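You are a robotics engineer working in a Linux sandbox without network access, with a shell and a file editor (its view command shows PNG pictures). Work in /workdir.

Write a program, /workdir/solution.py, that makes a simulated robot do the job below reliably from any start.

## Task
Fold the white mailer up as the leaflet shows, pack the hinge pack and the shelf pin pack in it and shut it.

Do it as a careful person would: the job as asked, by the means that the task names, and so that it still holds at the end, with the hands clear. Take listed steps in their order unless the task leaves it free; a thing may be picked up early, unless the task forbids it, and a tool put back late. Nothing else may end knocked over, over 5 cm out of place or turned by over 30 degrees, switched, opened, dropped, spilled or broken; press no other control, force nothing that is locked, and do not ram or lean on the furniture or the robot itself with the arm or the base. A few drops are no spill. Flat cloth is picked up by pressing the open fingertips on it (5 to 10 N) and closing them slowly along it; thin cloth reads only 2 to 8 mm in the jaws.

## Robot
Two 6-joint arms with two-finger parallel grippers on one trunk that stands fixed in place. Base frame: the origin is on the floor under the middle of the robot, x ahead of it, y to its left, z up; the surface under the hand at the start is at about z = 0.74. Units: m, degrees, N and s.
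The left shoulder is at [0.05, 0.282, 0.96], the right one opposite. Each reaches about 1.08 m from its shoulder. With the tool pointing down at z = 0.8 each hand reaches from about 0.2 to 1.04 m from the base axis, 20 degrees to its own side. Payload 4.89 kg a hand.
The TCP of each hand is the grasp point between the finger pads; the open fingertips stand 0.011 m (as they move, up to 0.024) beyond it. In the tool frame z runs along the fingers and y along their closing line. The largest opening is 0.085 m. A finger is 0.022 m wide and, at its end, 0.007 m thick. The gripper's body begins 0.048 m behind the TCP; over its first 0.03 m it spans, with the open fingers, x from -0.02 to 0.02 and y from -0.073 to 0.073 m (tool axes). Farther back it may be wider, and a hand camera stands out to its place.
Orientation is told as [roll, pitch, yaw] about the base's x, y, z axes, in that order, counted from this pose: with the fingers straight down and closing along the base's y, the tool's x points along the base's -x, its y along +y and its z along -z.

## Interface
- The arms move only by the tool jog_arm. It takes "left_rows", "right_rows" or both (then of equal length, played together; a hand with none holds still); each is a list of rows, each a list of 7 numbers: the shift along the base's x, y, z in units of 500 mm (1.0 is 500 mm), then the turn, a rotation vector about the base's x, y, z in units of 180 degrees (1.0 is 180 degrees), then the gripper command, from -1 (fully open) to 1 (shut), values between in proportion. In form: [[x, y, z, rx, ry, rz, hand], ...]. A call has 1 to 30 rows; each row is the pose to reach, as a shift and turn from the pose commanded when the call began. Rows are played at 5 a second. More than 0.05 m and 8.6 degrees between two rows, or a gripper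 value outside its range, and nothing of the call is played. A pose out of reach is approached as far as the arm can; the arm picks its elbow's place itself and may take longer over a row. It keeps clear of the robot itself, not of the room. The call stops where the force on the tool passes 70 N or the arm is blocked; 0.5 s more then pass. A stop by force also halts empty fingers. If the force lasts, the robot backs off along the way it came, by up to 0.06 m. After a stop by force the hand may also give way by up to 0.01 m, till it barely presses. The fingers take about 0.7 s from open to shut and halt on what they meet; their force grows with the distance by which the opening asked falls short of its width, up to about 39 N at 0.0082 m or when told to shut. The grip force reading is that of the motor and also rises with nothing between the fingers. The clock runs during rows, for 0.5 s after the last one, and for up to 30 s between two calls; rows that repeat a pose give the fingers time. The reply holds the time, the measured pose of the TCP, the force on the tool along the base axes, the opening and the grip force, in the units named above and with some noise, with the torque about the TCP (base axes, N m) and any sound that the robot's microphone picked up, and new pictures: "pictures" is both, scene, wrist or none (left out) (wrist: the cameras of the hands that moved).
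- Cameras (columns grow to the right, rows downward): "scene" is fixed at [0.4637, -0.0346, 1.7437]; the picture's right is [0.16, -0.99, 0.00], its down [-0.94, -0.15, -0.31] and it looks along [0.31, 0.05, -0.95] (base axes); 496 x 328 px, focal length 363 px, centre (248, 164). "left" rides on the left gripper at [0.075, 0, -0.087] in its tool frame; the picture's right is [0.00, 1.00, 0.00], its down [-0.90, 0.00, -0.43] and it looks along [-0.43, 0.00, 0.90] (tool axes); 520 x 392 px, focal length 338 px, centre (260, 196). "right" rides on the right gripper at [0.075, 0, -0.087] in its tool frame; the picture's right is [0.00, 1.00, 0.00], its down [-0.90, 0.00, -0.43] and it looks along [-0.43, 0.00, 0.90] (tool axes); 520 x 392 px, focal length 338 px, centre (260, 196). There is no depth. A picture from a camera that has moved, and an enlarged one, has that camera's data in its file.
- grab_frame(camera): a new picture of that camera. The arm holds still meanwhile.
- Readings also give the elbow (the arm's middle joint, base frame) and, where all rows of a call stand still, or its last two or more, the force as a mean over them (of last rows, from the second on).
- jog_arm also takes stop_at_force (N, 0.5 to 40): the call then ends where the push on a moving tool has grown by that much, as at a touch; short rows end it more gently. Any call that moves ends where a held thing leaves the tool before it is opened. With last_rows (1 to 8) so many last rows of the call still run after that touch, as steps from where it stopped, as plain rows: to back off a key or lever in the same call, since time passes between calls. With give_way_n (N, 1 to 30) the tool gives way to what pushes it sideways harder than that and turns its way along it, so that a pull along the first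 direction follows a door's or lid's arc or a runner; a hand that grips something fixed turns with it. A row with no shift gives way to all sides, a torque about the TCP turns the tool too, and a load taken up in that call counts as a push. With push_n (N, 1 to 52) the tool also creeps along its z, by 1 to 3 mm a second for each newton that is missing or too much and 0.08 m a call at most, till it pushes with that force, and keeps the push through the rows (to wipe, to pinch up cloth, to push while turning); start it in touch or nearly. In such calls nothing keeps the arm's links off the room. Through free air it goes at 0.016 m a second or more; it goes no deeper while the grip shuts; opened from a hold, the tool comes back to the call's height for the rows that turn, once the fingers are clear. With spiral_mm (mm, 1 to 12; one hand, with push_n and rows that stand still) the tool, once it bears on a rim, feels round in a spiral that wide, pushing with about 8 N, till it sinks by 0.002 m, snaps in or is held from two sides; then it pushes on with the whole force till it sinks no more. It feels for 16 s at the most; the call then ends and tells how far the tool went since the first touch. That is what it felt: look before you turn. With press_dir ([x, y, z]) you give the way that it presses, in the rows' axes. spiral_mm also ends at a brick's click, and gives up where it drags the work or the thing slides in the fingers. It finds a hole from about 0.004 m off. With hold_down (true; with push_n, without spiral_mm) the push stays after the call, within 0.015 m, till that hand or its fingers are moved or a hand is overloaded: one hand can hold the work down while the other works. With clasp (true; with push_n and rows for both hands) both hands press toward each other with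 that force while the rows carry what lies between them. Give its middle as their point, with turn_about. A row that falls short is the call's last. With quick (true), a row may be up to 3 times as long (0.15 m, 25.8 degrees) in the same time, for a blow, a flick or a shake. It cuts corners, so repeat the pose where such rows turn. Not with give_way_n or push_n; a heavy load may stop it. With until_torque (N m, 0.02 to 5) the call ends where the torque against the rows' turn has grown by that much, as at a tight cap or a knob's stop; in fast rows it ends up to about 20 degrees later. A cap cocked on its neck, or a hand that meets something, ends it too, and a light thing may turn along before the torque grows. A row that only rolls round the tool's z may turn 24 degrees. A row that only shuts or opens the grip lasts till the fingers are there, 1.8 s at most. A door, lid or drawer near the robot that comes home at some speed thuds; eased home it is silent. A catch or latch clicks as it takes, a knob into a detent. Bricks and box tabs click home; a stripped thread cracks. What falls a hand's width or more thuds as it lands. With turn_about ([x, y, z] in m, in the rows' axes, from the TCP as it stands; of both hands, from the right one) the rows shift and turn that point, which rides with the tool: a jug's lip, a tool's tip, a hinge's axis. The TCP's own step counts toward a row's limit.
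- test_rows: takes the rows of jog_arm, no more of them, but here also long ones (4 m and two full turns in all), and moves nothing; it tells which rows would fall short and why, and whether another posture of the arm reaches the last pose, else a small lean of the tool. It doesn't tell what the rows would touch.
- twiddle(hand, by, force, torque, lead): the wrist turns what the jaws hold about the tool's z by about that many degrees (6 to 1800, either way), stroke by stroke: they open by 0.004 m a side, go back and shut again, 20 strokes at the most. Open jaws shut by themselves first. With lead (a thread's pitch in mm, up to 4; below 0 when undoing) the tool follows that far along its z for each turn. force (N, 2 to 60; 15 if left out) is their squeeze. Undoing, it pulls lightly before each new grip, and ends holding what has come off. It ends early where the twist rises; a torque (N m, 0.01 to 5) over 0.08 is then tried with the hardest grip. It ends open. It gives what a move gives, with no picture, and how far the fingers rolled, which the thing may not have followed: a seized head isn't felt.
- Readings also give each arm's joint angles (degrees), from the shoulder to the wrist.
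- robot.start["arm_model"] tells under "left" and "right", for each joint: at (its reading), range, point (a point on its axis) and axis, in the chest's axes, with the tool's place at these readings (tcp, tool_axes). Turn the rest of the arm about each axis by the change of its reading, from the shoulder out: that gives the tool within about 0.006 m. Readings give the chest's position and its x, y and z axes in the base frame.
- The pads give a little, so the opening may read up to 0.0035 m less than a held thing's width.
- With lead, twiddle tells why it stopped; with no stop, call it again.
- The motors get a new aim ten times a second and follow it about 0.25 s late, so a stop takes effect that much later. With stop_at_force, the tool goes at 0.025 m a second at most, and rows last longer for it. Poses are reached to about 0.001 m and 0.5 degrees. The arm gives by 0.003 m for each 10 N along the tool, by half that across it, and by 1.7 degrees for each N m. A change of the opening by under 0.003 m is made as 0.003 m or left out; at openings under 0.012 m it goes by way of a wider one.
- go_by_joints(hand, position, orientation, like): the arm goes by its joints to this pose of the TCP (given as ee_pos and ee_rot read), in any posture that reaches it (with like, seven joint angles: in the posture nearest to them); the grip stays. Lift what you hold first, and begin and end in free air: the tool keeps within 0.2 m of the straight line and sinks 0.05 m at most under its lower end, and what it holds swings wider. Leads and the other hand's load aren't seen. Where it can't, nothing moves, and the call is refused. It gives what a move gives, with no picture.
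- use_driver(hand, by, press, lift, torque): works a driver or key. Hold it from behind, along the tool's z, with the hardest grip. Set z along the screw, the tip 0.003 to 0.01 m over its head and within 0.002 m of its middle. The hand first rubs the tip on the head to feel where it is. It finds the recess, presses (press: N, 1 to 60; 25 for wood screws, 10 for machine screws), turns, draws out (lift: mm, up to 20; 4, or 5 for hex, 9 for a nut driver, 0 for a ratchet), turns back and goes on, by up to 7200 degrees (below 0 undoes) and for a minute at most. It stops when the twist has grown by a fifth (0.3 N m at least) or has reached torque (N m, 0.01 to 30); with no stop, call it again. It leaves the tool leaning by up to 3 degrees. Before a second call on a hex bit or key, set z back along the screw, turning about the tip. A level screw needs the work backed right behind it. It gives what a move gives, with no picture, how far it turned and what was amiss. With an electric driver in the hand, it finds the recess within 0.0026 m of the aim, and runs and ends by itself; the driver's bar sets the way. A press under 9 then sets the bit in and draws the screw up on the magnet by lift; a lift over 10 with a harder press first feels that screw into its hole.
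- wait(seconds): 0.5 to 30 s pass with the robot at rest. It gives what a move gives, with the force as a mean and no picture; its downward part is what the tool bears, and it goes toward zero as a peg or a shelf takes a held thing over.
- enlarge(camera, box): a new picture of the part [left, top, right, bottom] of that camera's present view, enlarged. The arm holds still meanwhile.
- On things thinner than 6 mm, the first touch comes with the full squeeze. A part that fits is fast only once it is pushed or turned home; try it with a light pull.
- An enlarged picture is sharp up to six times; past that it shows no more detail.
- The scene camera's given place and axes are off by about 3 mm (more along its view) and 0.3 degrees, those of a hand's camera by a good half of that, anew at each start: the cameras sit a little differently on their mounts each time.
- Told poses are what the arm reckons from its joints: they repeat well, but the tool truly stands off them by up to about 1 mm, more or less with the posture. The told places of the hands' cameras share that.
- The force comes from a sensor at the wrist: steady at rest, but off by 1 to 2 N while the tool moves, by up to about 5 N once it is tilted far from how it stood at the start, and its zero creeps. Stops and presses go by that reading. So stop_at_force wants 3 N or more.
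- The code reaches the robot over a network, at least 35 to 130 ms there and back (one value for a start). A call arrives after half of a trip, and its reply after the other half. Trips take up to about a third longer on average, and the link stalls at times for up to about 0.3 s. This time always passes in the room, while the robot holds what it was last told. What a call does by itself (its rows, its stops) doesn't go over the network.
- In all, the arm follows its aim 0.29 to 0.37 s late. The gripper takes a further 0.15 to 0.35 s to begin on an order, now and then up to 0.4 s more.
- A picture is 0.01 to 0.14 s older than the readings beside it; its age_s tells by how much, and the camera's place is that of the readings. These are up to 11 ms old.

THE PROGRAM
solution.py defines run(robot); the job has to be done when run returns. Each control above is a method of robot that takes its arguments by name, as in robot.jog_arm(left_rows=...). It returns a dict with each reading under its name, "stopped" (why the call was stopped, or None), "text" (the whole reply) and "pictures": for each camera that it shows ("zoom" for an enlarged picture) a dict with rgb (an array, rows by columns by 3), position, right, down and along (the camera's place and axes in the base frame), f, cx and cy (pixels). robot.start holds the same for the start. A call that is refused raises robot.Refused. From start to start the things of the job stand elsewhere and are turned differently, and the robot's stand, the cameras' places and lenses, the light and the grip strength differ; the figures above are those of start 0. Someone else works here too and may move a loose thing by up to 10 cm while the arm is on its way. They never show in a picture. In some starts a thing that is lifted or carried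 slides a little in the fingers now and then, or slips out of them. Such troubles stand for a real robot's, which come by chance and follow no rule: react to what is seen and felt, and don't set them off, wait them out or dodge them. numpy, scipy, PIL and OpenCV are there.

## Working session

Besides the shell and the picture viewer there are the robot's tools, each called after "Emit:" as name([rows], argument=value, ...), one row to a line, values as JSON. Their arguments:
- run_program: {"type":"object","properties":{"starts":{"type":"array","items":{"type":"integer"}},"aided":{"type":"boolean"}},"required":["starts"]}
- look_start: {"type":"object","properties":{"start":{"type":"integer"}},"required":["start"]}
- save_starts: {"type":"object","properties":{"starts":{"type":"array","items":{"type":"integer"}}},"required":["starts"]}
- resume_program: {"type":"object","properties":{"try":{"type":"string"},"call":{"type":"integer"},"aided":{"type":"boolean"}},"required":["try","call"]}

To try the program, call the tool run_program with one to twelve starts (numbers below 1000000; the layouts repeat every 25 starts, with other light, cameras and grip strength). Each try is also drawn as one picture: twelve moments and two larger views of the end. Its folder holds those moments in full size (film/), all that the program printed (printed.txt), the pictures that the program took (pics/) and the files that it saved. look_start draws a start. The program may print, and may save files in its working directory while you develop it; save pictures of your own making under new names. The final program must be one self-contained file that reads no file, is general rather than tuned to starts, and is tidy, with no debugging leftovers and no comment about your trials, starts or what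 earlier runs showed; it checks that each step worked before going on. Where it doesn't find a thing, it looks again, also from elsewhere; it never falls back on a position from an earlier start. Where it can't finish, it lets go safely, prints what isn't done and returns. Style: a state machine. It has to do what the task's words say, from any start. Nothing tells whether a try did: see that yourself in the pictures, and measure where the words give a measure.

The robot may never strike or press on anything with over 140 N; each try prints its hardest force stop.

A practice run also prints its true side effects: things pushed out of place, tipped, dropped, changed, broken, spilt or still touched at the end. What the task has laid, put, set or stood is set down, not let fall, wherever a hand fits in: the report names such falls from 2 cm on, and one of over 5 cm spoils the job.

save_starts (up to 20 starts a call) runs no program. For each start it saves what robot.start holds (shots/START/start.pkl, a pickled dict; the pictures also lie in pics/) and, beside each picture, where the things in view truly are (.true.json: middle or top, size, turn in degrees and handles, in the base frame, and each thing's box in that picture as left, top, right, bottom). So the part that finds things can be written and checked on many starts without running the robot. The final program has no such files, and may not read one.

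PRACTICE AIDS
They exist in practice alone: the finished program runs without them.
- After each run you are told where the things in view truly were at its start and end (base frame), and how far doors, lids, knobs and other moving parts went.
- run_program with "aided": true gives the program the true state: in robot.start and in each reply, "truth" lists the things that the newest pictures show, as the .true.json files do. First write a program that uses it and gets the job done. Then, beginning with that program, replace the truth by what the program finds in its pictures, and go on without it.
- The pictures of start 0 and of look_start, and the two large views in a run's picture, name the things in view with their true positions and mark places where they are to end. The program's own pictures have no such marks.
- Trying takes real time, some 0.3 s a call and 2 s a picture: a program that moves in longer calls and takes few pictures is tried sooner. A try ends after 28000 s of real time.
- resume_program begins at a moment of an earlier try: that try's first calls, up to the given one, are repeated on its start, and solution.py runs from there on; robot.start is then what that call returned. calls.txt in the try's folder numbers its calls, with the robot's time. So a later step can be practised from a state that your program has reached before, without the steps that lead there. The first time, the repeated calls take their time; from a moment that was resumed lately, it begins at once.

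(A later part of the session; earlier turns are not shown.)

```bash
cd /workdir && ls && wc -l src/*.py dev/*.py && cat src/a_geo.py src/c_arms.py
```

```text
__pycache__
dev
geo.py
lg.sh
mk.sh
mont.py
pics
rect.py
rect2.py
runs
shots
sm.sh
solution.py
src
start0
tab.py
   154 src/a_geo.py
   338 src/b_vision.py
   203 src/c_arms.py
   242 src/d_folds.py
   448 src/e_job.py
    76 dev/chk.py
    24 dev/e1.py
    34 dev/e10.py
    24 dev/e11.py
    12 dev/e12.py
     5 dev/e13.py
    17 dev/e14.py
     3 dev/e15.py
     6 dev/e16.py
     3 dev/e17.py
     5 dev/e18.py
     5 dev/e19.py
    32 dev/e2.py
    21 dev/e3.py
    15 dev/e4.py
    23 dev/e5.py
    20 dev/e6.py
    20 dev/e7.py
    24 dev/e8.py
    19 dev/e9.py
   119 dev/lib.py
    27 dev/model.py
    82 dev/overlay.py
    24 dev/s1.py
   150 dev/steps.py
    19 dev/t1.py
     1 dev/tr.py
     1 dev/vis.py
    20 dev/vt.py
  2216 total
"""Folds the white mailer as its leaflet shows, packs both packs into it and shuts it.

Lengths are in mm, angles in degrees. The mailer's own frame has its origin under the
middle of the base, u to the right, v towards the lid and z up. A hand's pose is
(fingertips, axes, opening) in that frame.
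"""
import re

import cv2
import numpy as np
from scipy.optimize import least_squares
from scipy.spatial.transform import Rotation


# ---------------------------------------------------------------- geometry

def V(*values):
    return np.array(values, float)


def turn(axis, degrees):
    axis = np.asarray(axis, float)
    return Rotation.from_rotvec(axis / np.linalg.norm(axis) * np.radians(degrees)).as_matrix()


def RX(degrees):
    return turn((1, 0, 0), degrees)


def RY(degrees):
    return turn((0, 1, 0), degrees)


def RZ(degrees):
    return turn((0, 0, 1), degrees)


def cos_sin(degrees):
    return np.cos(np.radians(degrees)), np.sin(np.radians(degrees))


def wrap(degrees, period=360):
    return (degrees + period / 2) % period - period / 2


def inside(points, polygon):
    """Which of the points (n x 2) lie in the polygon."""
    a = np.asarray(polygon, float)
    b = np.roll(a, -1, 0)
    x, y = points[:, :1], points[:, 1:2]
    rise = np.where(b[:, 1] == a[:, 1], 1e-9, b[:, 1] - a[:, 1])
    crossed = ((a[:, 1] > y) != (b[:, 1] > y)) & (x < a[:, 0] + (y - a[:, 1]) * (b[:, 0] - a[:, 0]) / rise)
    return crossed.sum(1) % 2 == 1


# ---------------------------------------------------------------- the things

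TABLE_Z = 740.0
CARD = 2.8
HALF_WIDTH, HALF_DEPTH = 98.3, 51.5     # from the middle of the base to its creases
EAR_CREASE, WING_CREASE, LID_DEPTH = 94.9, 87.1, 99.8
LID_CREASE = V(0, HALF_DEPTH, 54.2)     # once the back wall stands
BLANK_MIDDLE, BLANK_RADIUS = V(0, 45, 0), 230
SIDES = {-1: 'left', 1: 'right'}
PACKS = {'hinge pack': V(70, 40, 18), 'shelf pin pack': V(60, 36, 18)}


def make_panels():
    """name -> (parent, point on the crease, direction away from it, outline on the flat blank)"""
    def mirrored(half):
        return half + [(-u, v) for u, v in half[::-1] if u]

    panels = {
        'base': (None, None, None, mirrored([(98.3, -51.5), (98.3, 51.5)])),
        'front wall': ('base', (0, -51.5), (0, -1), mirrored(
            [(0, -93.6), (5.5, -95.2), (9.5, -99.1), (11, -104.6), (96, -104.6), (96, -51.5)])),
        'back wall': ('base', (0, 51.5), (0, 1), mirrored([(96, 51.5), (96, 105)])),
        'lid': ('back wall', (0, 104.3), (0, 1), mirrored([(88.1, 104.3), (88.1, 205.1)])),
        'tuck flap': ('lid', (0, 204.1), (0, 1), mirrored(
            [(82.8, 204.1), (82.8, 230), (81.1, 238.4), (76.4, 245.6), (69.2, 250.3), (60.8, 252)]))}
    ear = [(94.9, 55), (138.7, 55), (142.7, 59), (142.7, 86.8), (117.7, 101.3), (94.9, 103)]
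    for s, side in SIDES.items():
        for name, parent, crease, outline in (
                ('front ear', 'front wall', 94.9, [(u, -v) for u, v in ear]),
                ('back ear', 'back wall', 94.9, ear),
                ('outer wall', 'base', 98.3, [(98.3, -53.2), (152.6, -53.2), (152.6, 53.2), (98.3, 53.2)]),
                ('wall top', f'{side} outer wall', 151.3,
                 [(151.3, -49.2), (158.1, -48.9), (158.1, 48.9), (151.3, 49.2)]),
                ('inner wall', f'{side} wall top', 158.1,
                 [(158.1, -48.9), (209.7, -45.9), (209.7, -10), (212.7, -8), (212.7, 8), (209.7, 10),
                  (209.7, 45.9), (158.1, 48.9)]),
                ('lid wing', 'lid', 87.1,
                 [(87.1, 107.7), (96, 109), (103, 112.5), (110, 118), (117, 127), (124, 137), (131.3, 150),
                  (131.3, 182.7), (87.1, 197.7)])):
            panels[f'{side} {name}'] = (parent, (s * crease, 0), (s, 0), [(s * u, v) for u, v in outline])
    return panels


def make_rim(panels):
    """Points along the panels' borders: panel number, place, outward normal, and whether the border is a cut."""
    number, places, normals = [], [], []
    for i, (_, _, _, outline) in enumerate(panels.values()):
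        for a, b in zip(V(*outline), np.roll(outline, -1, 0)):
            length = np.linalg.norm(b - a)
            count = int(length / 5)
            normal = V(b[1] - a[1], a[0] - b[0]) / length
            if inside(((a + b) / 2 + normal * 0.5)[None], outline)[0]:
                normal = -normal
            for k in range(count):
                number.append(i)
                places.append(a + (b - a) * (k + 0.5) / count)
                normals.append(normal)
    places, normals = np.array(places), np.array(normals)
    joined = np.any([inside(places + 0.6 * normals, panel[3]) for panel in panels.values()], 0)
    return np.array(number), places, np.c_[normals, np.zeros(len(normals))], ~joined


PANELS = make_panels()
RIM_PANEL, RIM_PLACE, RIM_NORMAL, RIM_CUT = make_rim(PANELS)


class Mailer:
    """Where the mailer lies and how far each of its creases is folded."""

    def __init__(self, x, y, yaw, z=TABLE_Z, angles=None):
        self.x, self.y, self.yaw, self.z = x, y, yaw, z
        self.angles = dict(angles or {})

    def origin(self):
        return V(self.x, self.y, self.z)

    def get(self, name):
        return self.angles.get(name, 0.0) if name in PANELS else getattr(self, name)

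    def changed(self, values):
        other = Mailer(self.x, self.y, self.yaw, self.z, self.angles)
        for name, value in values.items():
            if name in PANELS:
                other.angles[name] = value
            else:
                setattr(other, name, value)
        return other

    def placed(self):
        """For each panel, the turn and the shift from the flat blank into the base frame."""
        place = {'base': (RZ(self.yaw), self.origin())}
        for name, (parent, point, away, _) in PANELS.items():
            if parent:
                fold, crease = turn((away[1], -away[0], 0), self.get(name)), V(*point, CARD / 2)
                axes, shift = place[parent]
                place[name] = (axes @ fold, axes @ (crease - fold @ crease) + shift)
        return np.array([p[0] for p in place.values()]), np.array([p[1] for p in place.values()])


# ---------------------------------------------------------------- moving

class Failed(Exception):
    """A step did not come out as it should."""


class GivenUp(Exception):
    """The job cannot be finished."""


TOOL_AT_ZERO = np.diag([-1.0, 1.0, -1.0])
DOWN = RZ(90) @ TOOL_AT_ZERO    # fingers down, closing along u, camera towards the robot
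CAMERA_PLACE = V(75, 0, -111)   # in the tool's axes, from the shut fingertips
WIDE = 85


def to(tip=None, axes=None, opening=None, speed=None):
    """A waypoint; what is left out stays as it is."""
    return tip, axes, opening, speed


STILL = [to()]


def tip_length(opening):
    """How far the fingertips stand beyond the TCP."""
    return 24 - 53.8 * (0.9962 - np.sqrt(1 - (opening / 114.3 - 0.087) ** 2))


def leaning(tilt, towards, roll=0):
    """The hand with its wrist tilted towards a direction (0 is +u, 90 is +v)."""
    return RZ(towards + 90) @ RX(tilt) @ RZ(roll - towards - 90) @ DOWN


def bulk(axes, direction=V(0, 0, 1)):
    """How far the corners of the shut fingertips stand out from their middle in a direction."""
    return 11 * abs(direction @ axes[:, 0]) + 6.5 * abs(direction @ axes[:, 1])


def pushing(point, normal, axes, outward=None, overlap=0):
    """The shut fingertips against a panel's back at a point, to push it along its normal.

    Where the fingers lie across the panel's border, outward leads to it and overlap is its distance.
    """
    shank = -axes[:, 2]
    across_border = overlap * max(0, normal @ shank) / max(shank @ outward, 0.3) if overlap else 0
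    return to(point - normal * (bulk(axes, normal) + across_border + CARD / 2), axes, 0)


def looking(eye, target, roll=0):
    """The pose that puts the camera at eye, with the target in the part of its picture that the fingers leave free."""
    gaze = (V(*target) - eye) / np.linalg.norm(V(*target) - eye)
    x = np.cross(RZ(roll) @ DOWN[:, 1], gaze)
    x /= np.linalg.norm(x)
    axes = np.column_stack([x, np.cross(gaze, x), gaze]) @ RY(13.5)
    return to(eye - axes @ CAMERA_PLACE, axes, 0)


def gripper_shape(opening, whole):
    """Convex parts round the fingers (or the whole gripper), in the tool's axes from the fingertips."""
    def slab(half_width, outline):
        return V(*[(x, y, -back) for x in (-half_width, half_width) for y, back in outline])

    h = opening / 2
    finger = [(h - 2, -2), (h + 9, -2), (h + 16, 38), (h - 2, 42)]
    links = [(h, 40), (h + 16, 37), (h + 34, 48), (66 + h / 4, 85), (40, 110), (0, 100)]
    parts = [slab(width, [(s * y, back) for y, back in outline])
             for s in SIDES for width, outline in ((13.5, finger), (18, links))]
    if whole:
        parts += [slab(48, [(-48, 90), (48, 90), (-60, 330), (60, 330)]),
                  slab(32, [(-26, 90), (26, 90), (-26, 145), (26, 145)]) + (70, 0, 0)]
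    return parts


class Arms:
    """Both arms, moved along waypoints in a work frame. A hand is -1 (left) or 1 (right)."""

    def __init__(self, robot):
        self.robot, self.reply = robot, robot.start
        self.origin, self.axes = V(0, 0, TABLE_Z), RZ(-90)
        self.aim = {s: (*self.measured(s), self.opening(s)) for s in SIDES}
        self.clicks = 0

    def call(self, control, **arguments):
        try:
            reply = getattr(self.robot, control)(**arguments)
        except self.robot.Refused as refusal:
            raise Failed(f'the robot refused a call: {refusal}')
        if 'left_ee_pos' in reply:
            self.reply = reply
        self.clicks += 'click' in str(reply.get('heard'))
        return reply

    def work_at(self, origin, yaw):
        self.origin, self.axes = V(*origin), RZ(yaw)

    def measured(self, s):
        turned = Rotation.from_euler('xyz', self.reply[SIDES[s] + '_ee_rot'], degrees=True).as_matrix()
        return 1000 * V(*self.reply[SIDES[s] + '_ee_pos']), turned @ TOOL_AT_ZERO

    def opening(self, s):
        return 1000 * self.reply[SIDES[s] + '_gripper_width']

    def local(self, tcp, axes, opening):
        return (tcp + axes[:, 2] * tip_length(opening) - self.origin) @ self.axes, self.axes.T @ axes, opening

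    def tip(self, s):
        """Where the fingertips are."""
        return self.local(*self.measured(s), self.opening(s))[0]

    def pose(self, s):
        """The pose that the hand was last told."""
        return self.local(*self.aim[s])

    def follow(self, s):
        """Takes the pose that the hand has as the one it was told."""
        self.aim[s] = (*self.measured(s), self.aim[s][2])

    def grippers(self, camera):
        """The grippers' parts as that camera may see them, in the base frame."""
        parts = []
        for s, side in SIDES.items():
            tcp, axes = self.measured(s)
            tip = tcp + axes[:, 2] * tip_length(self.opening(s))
            parts += [tip + part @ axes.T for part in gripper_shape(self.opening(s), side != camera)]
        return parts

    def path(self, s, waypoints, speed, turn_rate=40):
        """The poses of the TCP in the base frame, five to a second."""
        poses, now = [], self.pose(s)
        for *goal, own_speed in waypoints:
            tip, axes, opening = now
            now = [old if new is None else new for old, new in zip(now, goal)]
            shift, swing = V(*now[0]) - tip, Rotation.from_matrix(now[1] @ axes.T).as_rotvec()
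            seconds = max((np.linalg.norm(shift) + 24 * np.linalg.norm(swing)) / (own_speed or speed),
                          np.degrees(np.linalg.norm(swing)) / turn_rate, abs(now[2] - opening) / 125)
            count = max(1, int(np.ceil(5 * seconds - 1e-6)))
            for t in np.arange(1, count + 1) / count:
                turned = self.axes @ Rotation.from_rotvec(swing * t).as_matrix() @ axes
                width = opening + (now[2] - opening) * t
                poses.append((self.origin + self.axes @ (tip + shift * t) - turned[:, 2] * tip_length(width),
                              turned, width))
            now[0] = V(*now[0])
        return poses

    def rows(self, s, poses):
        tcp, axes, _ = self.aim[s]
        return [[*map(float, (place - tcp) / 500),
                 *map(float, Rotation.from_matrix(turned @ axes.T).as_rotvec() / np.pi),
                 float(np.clip(1 - 2 * opening / WIDE, -1, 1))] for place, turned, opening in poses]

    def move_both(self, ways, speed=220, **options):
        """Takes each hand through its waypoints. True if a touch that was asked for ended the move."""
        paths = {s: self.path(s, way, speed) for s, way in ways.items()}
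        length = max(map(len, paths.values()))
        paths = {s: path + path[-1:] * (length - len(path)) for s, path in paths.items()}
        done = 0
        while done < length:
            end = min(length, done + 30)
            while end > done + 1 and any(Rotation.from_matrix(pose[1] @ self.aim[s][1].T).magnitude() > 2.9
                                         for s in paths for pose in paths[s][done:end]):
                end -= 1
            rows = {SIDES[s] + '_rows': self.rows(s, paths[s][done:end]) for s in paths}
            stopped = self.call('jog_arm', **rows, **options)['stopped']
            slid_off = bool(stopped) and 'left the tool' in stopped
            if slid_off:
                row = re.search(r'row (\d+)', stopped)
                end = min(end, done + max(1, int(row.group(1)))) if row else end
            for s in paths:
                self.aim[s] = paths[s][end - 1]
                if stopped or 'push_n' in options:
                    self.follow(s)
                elif np.linalg.norm(self.measured(s)[0] - self.aim[s][0]) > 22:
                    raise Failed(f'the {SIDES[s]} hand did not get to its place')
            if stopped and not slid_off:
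                if 'stop_at_force' in options:
                    return True
                raise Failed(f'a move was stopped: {stopped}')
            done = min(end, length - 1) if slid_off and end > done + 1 else end
        return False

    def move(self, s, waypoints, speed=220, **options):
        return self.move_both({s: waypoints}, speed, **options)

    def reaches(self, s, waypoints):
        reply = self.call('test_rows', **{SIDES[s] + '_rows': self.rows(s, self.path(s, waypoints, 5000, 5000))})
        return 'fall short' not in reply['text']

    def wait(self, seconds):
        self.call('wait', seconds=seconds)

    def hold_down(self, s, u, v, axes):
        """Presses the card on the table, and keeps pressing while the other hand works."""
        self.move(s, [to((u, v, CARD + bulk(axes) + 3), axes, 0)], 120)
        self.move(s, STILL * 5, push_n=22, hold_down=True, press_dir=[0, 0, -1])
        if abs(self.tip(s)[2] - bulk(axes) - CARD) > 6:
            raise Failed('the mailer is not under the hand')

    def lift_off(self, s, shift):
        self.move(s, [to(self.pose(s)[0] + shift)] + STILL * 2, 200)
        self.follow(s)
```

```bash
cd /workdir && cat src/d_folds.py
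```

```text
# ---------------------------------------------------------------- the folds, in the mailer's frame
# Card springs back by two fifths of a fold, so each crease is bent well past its right angle and held there.

def behind_lid(angle, slant):
    """The right hand behind the lid, while that is still in line with the back wall."""
    axes = leaning(np.interp(angle, [25, 60, 120], [58, 45, 30]), np.interp(angle, [25, 70], [slant, 0]), -90)
    c, s = cos_sin(angle)
    radius, u = np.interp(angle, [115, 145], [175, 140]), np.interp(angle, [115, 145], [64, 45])
    return pushing(V(u, HALF_DEPTH + radius * c, CARD / 2 + radius * s), V(0, -s, c), axes, V(1, 0, 0), 19)


def fold_back_wall(arms, angle):
    """Pressing on the overhanging front rocks the lid up, so that a finger can get under it."""
    slant = np.interp(arms.origin[0], [700, 770], [0, -10])
    holding, rocking = leaning(65, -97, -7), leaning(35, -125)
    if angle < 12:
        axes = behind_lid(14, slant)[1]
        low, on_card = bulk(axes) + 3, CARD + bulk(rocking)
        arms.move_both({-1: [to((-25, -92, 60), rocking, 0), to((-25, -92, on_card + 3))],
                        1: [to((110, 228, 100), axes, 0), to((110, 228, low))]})
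        arms.move(-1, [to((-25, -92, on_card - 8))] + STILL, 20)
        arms.move(1, [to((64, 228, low))], 200)
        arms.move(-1, [to((-25, -92, on_card + 6), speed=60), to((-15, -70, 40)), to((0, -24, 40), holding)])
    else:
        tip, axes, *_ = behind_lid(angle - 10, slant)
        arms.move_both({-1: [to((0, -24, 40), holding, 0)],
                        1: [to((200, tip[1], 220), axes, 0), to((170, *tip[1:])), to(tip)]})
    arms.hold_down(-1, 0, -24, holding)
    arms.move(1, [behind_lid(a, slant) for a in (20, 30, 45, 60, 75, 90, 105, 120, 130, 140, 146) if a > angle], 150)
    arms.wait(6)
    back = [behind_lid(a, slant) for a in (130, 115, 100, 85, 72)]
    arms.move(1, back + [to(back[-1][0] + (70, 0, 20))], 200)
    arms.lift_off(-1, (0, 0, 15))


def behind_front_wall(angle):
    axes = leaning(np.interp(angle, [30, 60, 110], [48, 38, 24]), np.interp(angle, [30, 60, 110], [-135, -145, -180]))
    c, s = cos_sin(angle)
    up_the_wall = V(0, -c, s)
    point = V(-26, -HALF_DEPTH, CARD / 2) + up_the_wall * np.interp(angle, [60, 120], [38, 42])
    return pushing(point, V(0, s, c), axes, up_the_wall, 10)


def fold_front_wall(arms, angle):
    """The front wall overhangs the table, so the left hand lifts it from below."""
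    holding = RY(28) @ DOWN
    start = max(0, angle - 12)
    tip, axes, *_ = behind_front_wall(start)
    tip = tip - (0, 0, 4)
    arms.move_both({-1: [to((-45, -138, 70), axes, 0)], 1: [to((70, 5, 150), holding, 0), to((40, 15, 60))]})
    arms.hold_down(1, 30, 20, holding)
    arms.move(-1, [to((tip[0] - 8, -138, tip[2])), to(tip, speed=100)], 150)
    arms.move(-1, [behind_front_wall(a) for a in (0, 15, 30, 45, 60, 75, 90, 105, 120, 130, 136, 142) if a >= start], 70)
    arms.wait(6)
    back = [behind_front_wall(a) for a in (130, 115, 100, 85, 70)]
    arms.move(-1, back + [to(back[-1][0] + (0, -5, 35))], 100)
    arms.lift_off(1, (10, 0, 20))


def take_front_wall(arms, s, angle, height=26, shift=0):
    """Hand s holds the front wall upright, and slides the mailer back by shift. The other hand gets ready."""
    top, there = (-HALF_DEPTH - radius * cos_sin(angle)[0] for radius in (45, height))
    arms.move_both({s: [to((60 * s, top, 110), leaning(20, 90 - 90 * s, 90 * s), 32), to((45 * s, top, 70))],
                    -s: [to((-170 * s, -20, 150), RY(-45 * s) @ DOWN, 0)]})
    arms.move(s, [to((30 * s, there, height)), to(opening=0)] + STILL * 2 + [to((30 * s, -HALF_DEPTH, height))], 100)
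    arms.move(s, [to((30 * s, shift - HALF_DEPTH, height)), to((30 * s, shift - HALF_DEPTH, height - 1.5))] + STILL, 100)
    if not 1.5 < arms.opening(s) < 5.5:
        raise Failed('the front wall is not between the fingers')
    arms.origin = arms.origin + arms.axes @ V(0, shift, 0)


def leave_front_wall(arms, s):
    tip = arms.pose(s)[0]
    arms.move(s, [to(tip + (0, 0, 1.5)), to(opening=30), to(), to(tip + (20 * s, 0, 55)),
                  to(tip + (80 * s, 0, 85), opening=0)], 200)


def behind_ear(s, end, angle, wall_lean):
    """end is -1 for the front ear, 1 for the back one; its wall leans outward by wall_lean."""
    wall = RX(-end * wall_lean)
    c, sn = cos_sin(angle)
    point = V(s * EAR_CREASE, end * HALF_DEPTH, CARD / 2) + wall @ V(34 * s * c, -34 * end * sn, 16)
    return pushing(point, wall @ V(-s * sn, -end * c, 0), RY(45 * s) @ DOWN)


def fold_ear(arms, s, end, wall_lean):
    tip, axes, *_ = behind_ear(s, end, -12, wall_lean)
    arms.move(s, [to((185 * s, 0, 90), axes, 0), to((185 * s, 10 * end, 30)), to((185 * s, *tip[1:])), to(tip)], 200)
    arms.move(s, [behind_ear(s, end, angle, wall_lean) for angle in range(0, 166, 15)], 100)
    arms.wait(2)
    back = [behind_ear(s, end, angle, wall_lean) for angle in (145, 125, 105, 85)]
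    arms.move(s, back + [to(back[-1][0] + (40 * s, 0, 5)), to((185 * s, 0, 60))], 120)


def square_walls(arms, s):
    """Hand s grips both ears of its side and draws them down, which sets the front and back wall upright."""
    u = EAR_CREASE * s
    arms.move(s, [to((140 * s, -20, 90), RX(30) @ DOWN, 26), to((u, -18, 75)), to((u, 11, 27), speed=80), to(),
                  to(opening=0)] + STILL * 3, 200)
    if not 1.5 < arms.opening(s) < 10:
        raise Failed('the ears are not between the fingers')
    arms.move(s, [to((u, 9, 14)), to((u, 5, 2)), to((u, 4.5, -4))] + STILL * 3, 15)
    arms.move(s, [to((u, 4.5, arms.tip(s)[2] - 1))] + STILL)


ASTRIDE = RX(48) @ DOWN     # astride a side wall; pushed down, the palm bears on the wall's top


def behind_outer_wall(s, angle):
    c, sn = cos_sin(angle)
    outward = V(s * c, 0, sn)
    return pushing(V(s * HALF_WIDTH, -5, CARD / 2) + 92 * outward, V(-s * sn, 0, c),
                   RY(s * np.interp(angle, [20, 100], [48, 25])) @ DOWN, outward, 19)


def behind_inner_wall(s, angle):
    c, sn = cos_sin(angle)
    point = V(s * (HALF_WIDTH - 4 * angle / 90 - 39 * sn), angle / 4 - 5, 54.4 + 39 * c)
    axes = RY(s * np.interp(angle, [10, 70], [25, 0])) @ RX(np.interp(angle, [10, 80], [0, 48])) @ DOWN
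    return pushing(point, V(-s * c, 0, -sn), axes)


def jaws(s, inner, outer, z, speed=None):
    """Astride side s, with the pads at these distances from the mailer's middle."""
    return to((s * (inner + outer) / 2, np.interp(z, [30, 60], [26, 15]), z), ASTRIDE, outer - inner, speed)


def raise_side(arms, s):
    """The other hand rocks the mailer so that hand s gets under its side, which it lifts and bends over the ears."""
    arms.follow(-s)
    tip, axes, _ = arms.pose(-s)
    pivot, rock = V(-100 * s, 0, 0), RY(-11 * s)
    arms.move_both({-s: [to(pivot + rock @ (tip + (0, 0, 2) - pivot), rock @ axes)],
                    s: [to((200 * s, -5, 110), RY(48 * s) @ DOWN, 0), to((240 * s, -5, 60)), to((240 * s, -5, 14))]}, 200)
    arms.move(s, [to((188 * s, -5, 14))], 200)
    arms.move_both({-s: [to(tip, axes)], s: [behind_outer_wall(s, 25)]}, 60)
    arms.move(s, [behind_outer_wall(s, angle) for angle in (40, 55, 70, 85, 100)], 100)
    arms.move(s, [behind_inner_wall(s, angle) for angle in (20, 35, 50, 65, 80)], 60)
    inner, _, z = arms.pose(s)[0] * (s, 1, 1)
    arms.move(s, [jaws(s, inner, inner + 52, z)] + STILL, 14)
    arms.move(s, [jaws(s, inner, inner + 52, 47, 40)])


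def lock_side(arms, s):
    """Squeezes the inner wall against the outer one and pushes it down until its tab clicks into the slot."""
    u = EAR_CREASE * s
    for _ in range(3):
        clicks = arms.clicks
        arms.move(s, [jaws(s, 60, 103, 33), jaws(s, 64, 102, 22)], 25)
        arms.move(s, [jaws(s, 84, 101, 24, 15), to((u, 26, 26), opening=0, speed=10)] + STILL * 3)
        if arms.opening(s) < 11:
            arms.move(s, [to((u, 26, 3))] + STILL * 2, 20)
            arms.move(s, [to(opening=20)] + STILL * 2)
            arms.move(s, [to((u, 26, 3))] + STILL * 2, 15)
        arms.move(s, [to((u, 26, 25), opening=26)], 40)
        if arms.clicks > clicks:
            return
    raise Failed(f'the {SIDES[s]} tab did not click home')


def take_side_wall(arms, s):
    arms.move(s, [to((EAR_CREASE * s, 15, 25)), to(opening=0)] + STILL * 3, 100)
    if not 6 < arms.opening(s) < 12:
        raise Failed(f'the {SIDES[s]} wall is not between the fingers')


def leave_side_wall(arms, s):
    arms.follow(s)
    tip = arms.pose(s)[0]
    arms.move(s, [to(opening=26), to(), to(tip + (0, -30, 60)), to(tip + (60 * s, -30, 95), opening=0)], 200)


def behind_wing(s, angle, lid):
    """The lid gives way to the push, and the finger follows it."""
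    c, sn = cos_sin(angle)
    leaned = RX(lid + 10 * c * np.clip(angle / 20, 0, 1))
    point = LID_CREASE + leaned @ V(s * (WING_CREASE + 33 * c), -33 * sn, 52)
    return pushing(point, leaned @ V(-s * sn, -c, 0), RY(50 * s) @ RX(np.interp(angle, [90, 165], [0, 12])) @ DOWN)


def fold_wing(arms, s, lid):
    tip, axes, *_ = behind_wing(s, -15, lid)
    arms.move(s, [to((175 * s, 0, 115), axes, 0), to((175 * s, *tip[1:])), to(tip)], 200)
    arms.move(s, [behind_wing(s, angle, lid) for angle in range(0, 166, 15)], 100)
    arms.wait(5)
    back = [behind_wing(s, angle, lid) for angle in (145, 125, 105, 85)]
    arms.move(s, back + [to(back[-1][0] + (50 * s, 0, 5))], 100)


def on_tuck_flap(lid, flap):
    turned = RX(lid + flap)
    return to(LID_CREASE + RX(lid) @ V(-40, 0, LID_DEPTH) + turned @ V(0, 0, 24), turned @ RY(-22) @ RZ(-90) @ DOWN)


def fold_tuck_flap(arms, lid, flap):
    """The left hand grips the flap and turns it; the lid is leaned back meanwhile to leave the hand room."""
    tip, axes, *_ = on_tuck_flap(lid, flap)
    arms.move(-1, [to((-150, 0, 230), axes, 40), to(tip - 55 * axes[:, 2]), to(tip, speed=100), to(opening=0)]
              + STILL * 3, 200)
    if not 1.5 < arms.opening(-1) < 5.5:
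        raise Failed('the tuck flap is not between the fingers')
    way = (0, 15), (0, 30), (-3, 45), (-8, 60), (-15, 75), (-22, 90), (-30, 105), (-38, 118)
    arms.move(-1, [on_tuck_flap(*angles) for angles in way if angles[1] > flap], 100)
    arms.wait(4)
    way = (-25, 100), (-10, 85), (5, 72), (12, 66), (5, 66)
    arms.move(-1, [on_tuck_flap(*angles) for angles in way] + [to(opening=30), to()], 100)
    tip, axes, _ = arms.pose(-1)
    arms.move(-1, [to(tip - 45 * axes[:, 2])], 200)


def over_tuck_crease(lid, flap, down_the_flap=30, tilt=0):
    """The open fingers astride the tuck flap's crease: one tip on the flap, the other on the lid."""
    closing, flap_back, lid_back = (RX(angle)[:, 1] for angle in (tilt, lid + flap, lid))
    front = LID_CREASE + RX(lid) @ V(0, 0, LID_DEPTH) + RX(lid + flap) @ V(0, CARD / 2, down_the_flap)
    front[2] += max(0, 6.5 * flap_back @ closing) / max(flap_back[2], 0.3)
    opening = min(46, ((LID_CREASE - front) @ lid_back + CARD / 2) / (closing @ lid_back))
    return to(front + closing * opening / 2, RX(tilt) @ RZ(-90) @ DOWN, opening)


def on_lid(lid, from_crease=20, opening=40):
    """The rear one of the open fingers on the lid."""
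    return to(LID_CREASE + RX(lid) @ V(0, CARD / 2, LID_DEPTH - from_crease) - (0, opening / 2, 0),
              RZ(-90) @ DOWN, opening)


def shut_lid(arms, lid):
    """The left hand brings the lid down and steers the flap inside the front wall; the right one backs the box."""
    backing = RZ(28) @ RY(55) @ RZ(179) @ DOWN
    round_the_side = [to((190, -20, 150), RY(20) @ DOWN, 0), to((190, 60, 110), RY(30) @ RZ(-90) @ DOWN),
                      to((170, 110, 90), backing), to((30, 100, 30))]
    arms.move(1, round_the_side + [to((30, HALF_DEPTH + bulk(backing, V(0, 1, 0)), 30), speed=60)])
    way = [step for step in ((-10, 55), (0, 65), (10, 72), (20, 75), (30, 75), (40, 75)) if step[0] > lid - 22]
    way = [over_tuck_crease(*step) for step in way + [(50, 76)]]
    arms.move(-1, [to((-30, -20, 235), way[0][1], 46), to(way[0][0] + (0, 0, 25))], 200)
    arms.move(-1, way + STILL, 60)
    arms.move(-1, [over_tuck_crease(*step) for step in ((50, 92, 29, 8), (50, 113, 28, 16), (58, 115, 27, 22))] + STILL, 25)
    arms.move(-1, [over_tuck_crease(*step) for step in ((64, 114, 25, 25), (71, 107, 23, 25))] + STILL, 25)
    arms.move(-1, [on_lid(73, 25)] + [on_lid(angle) for angle in (80, 86, 90, 93)] + STILL * 5, 25)
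    arms.move(-1, [to(arms.pose(-1)[0] + (0, 0, 25), speed=25), to((-60, -60, 200))])
    arms.move(1, round_the_side[::-1])
```

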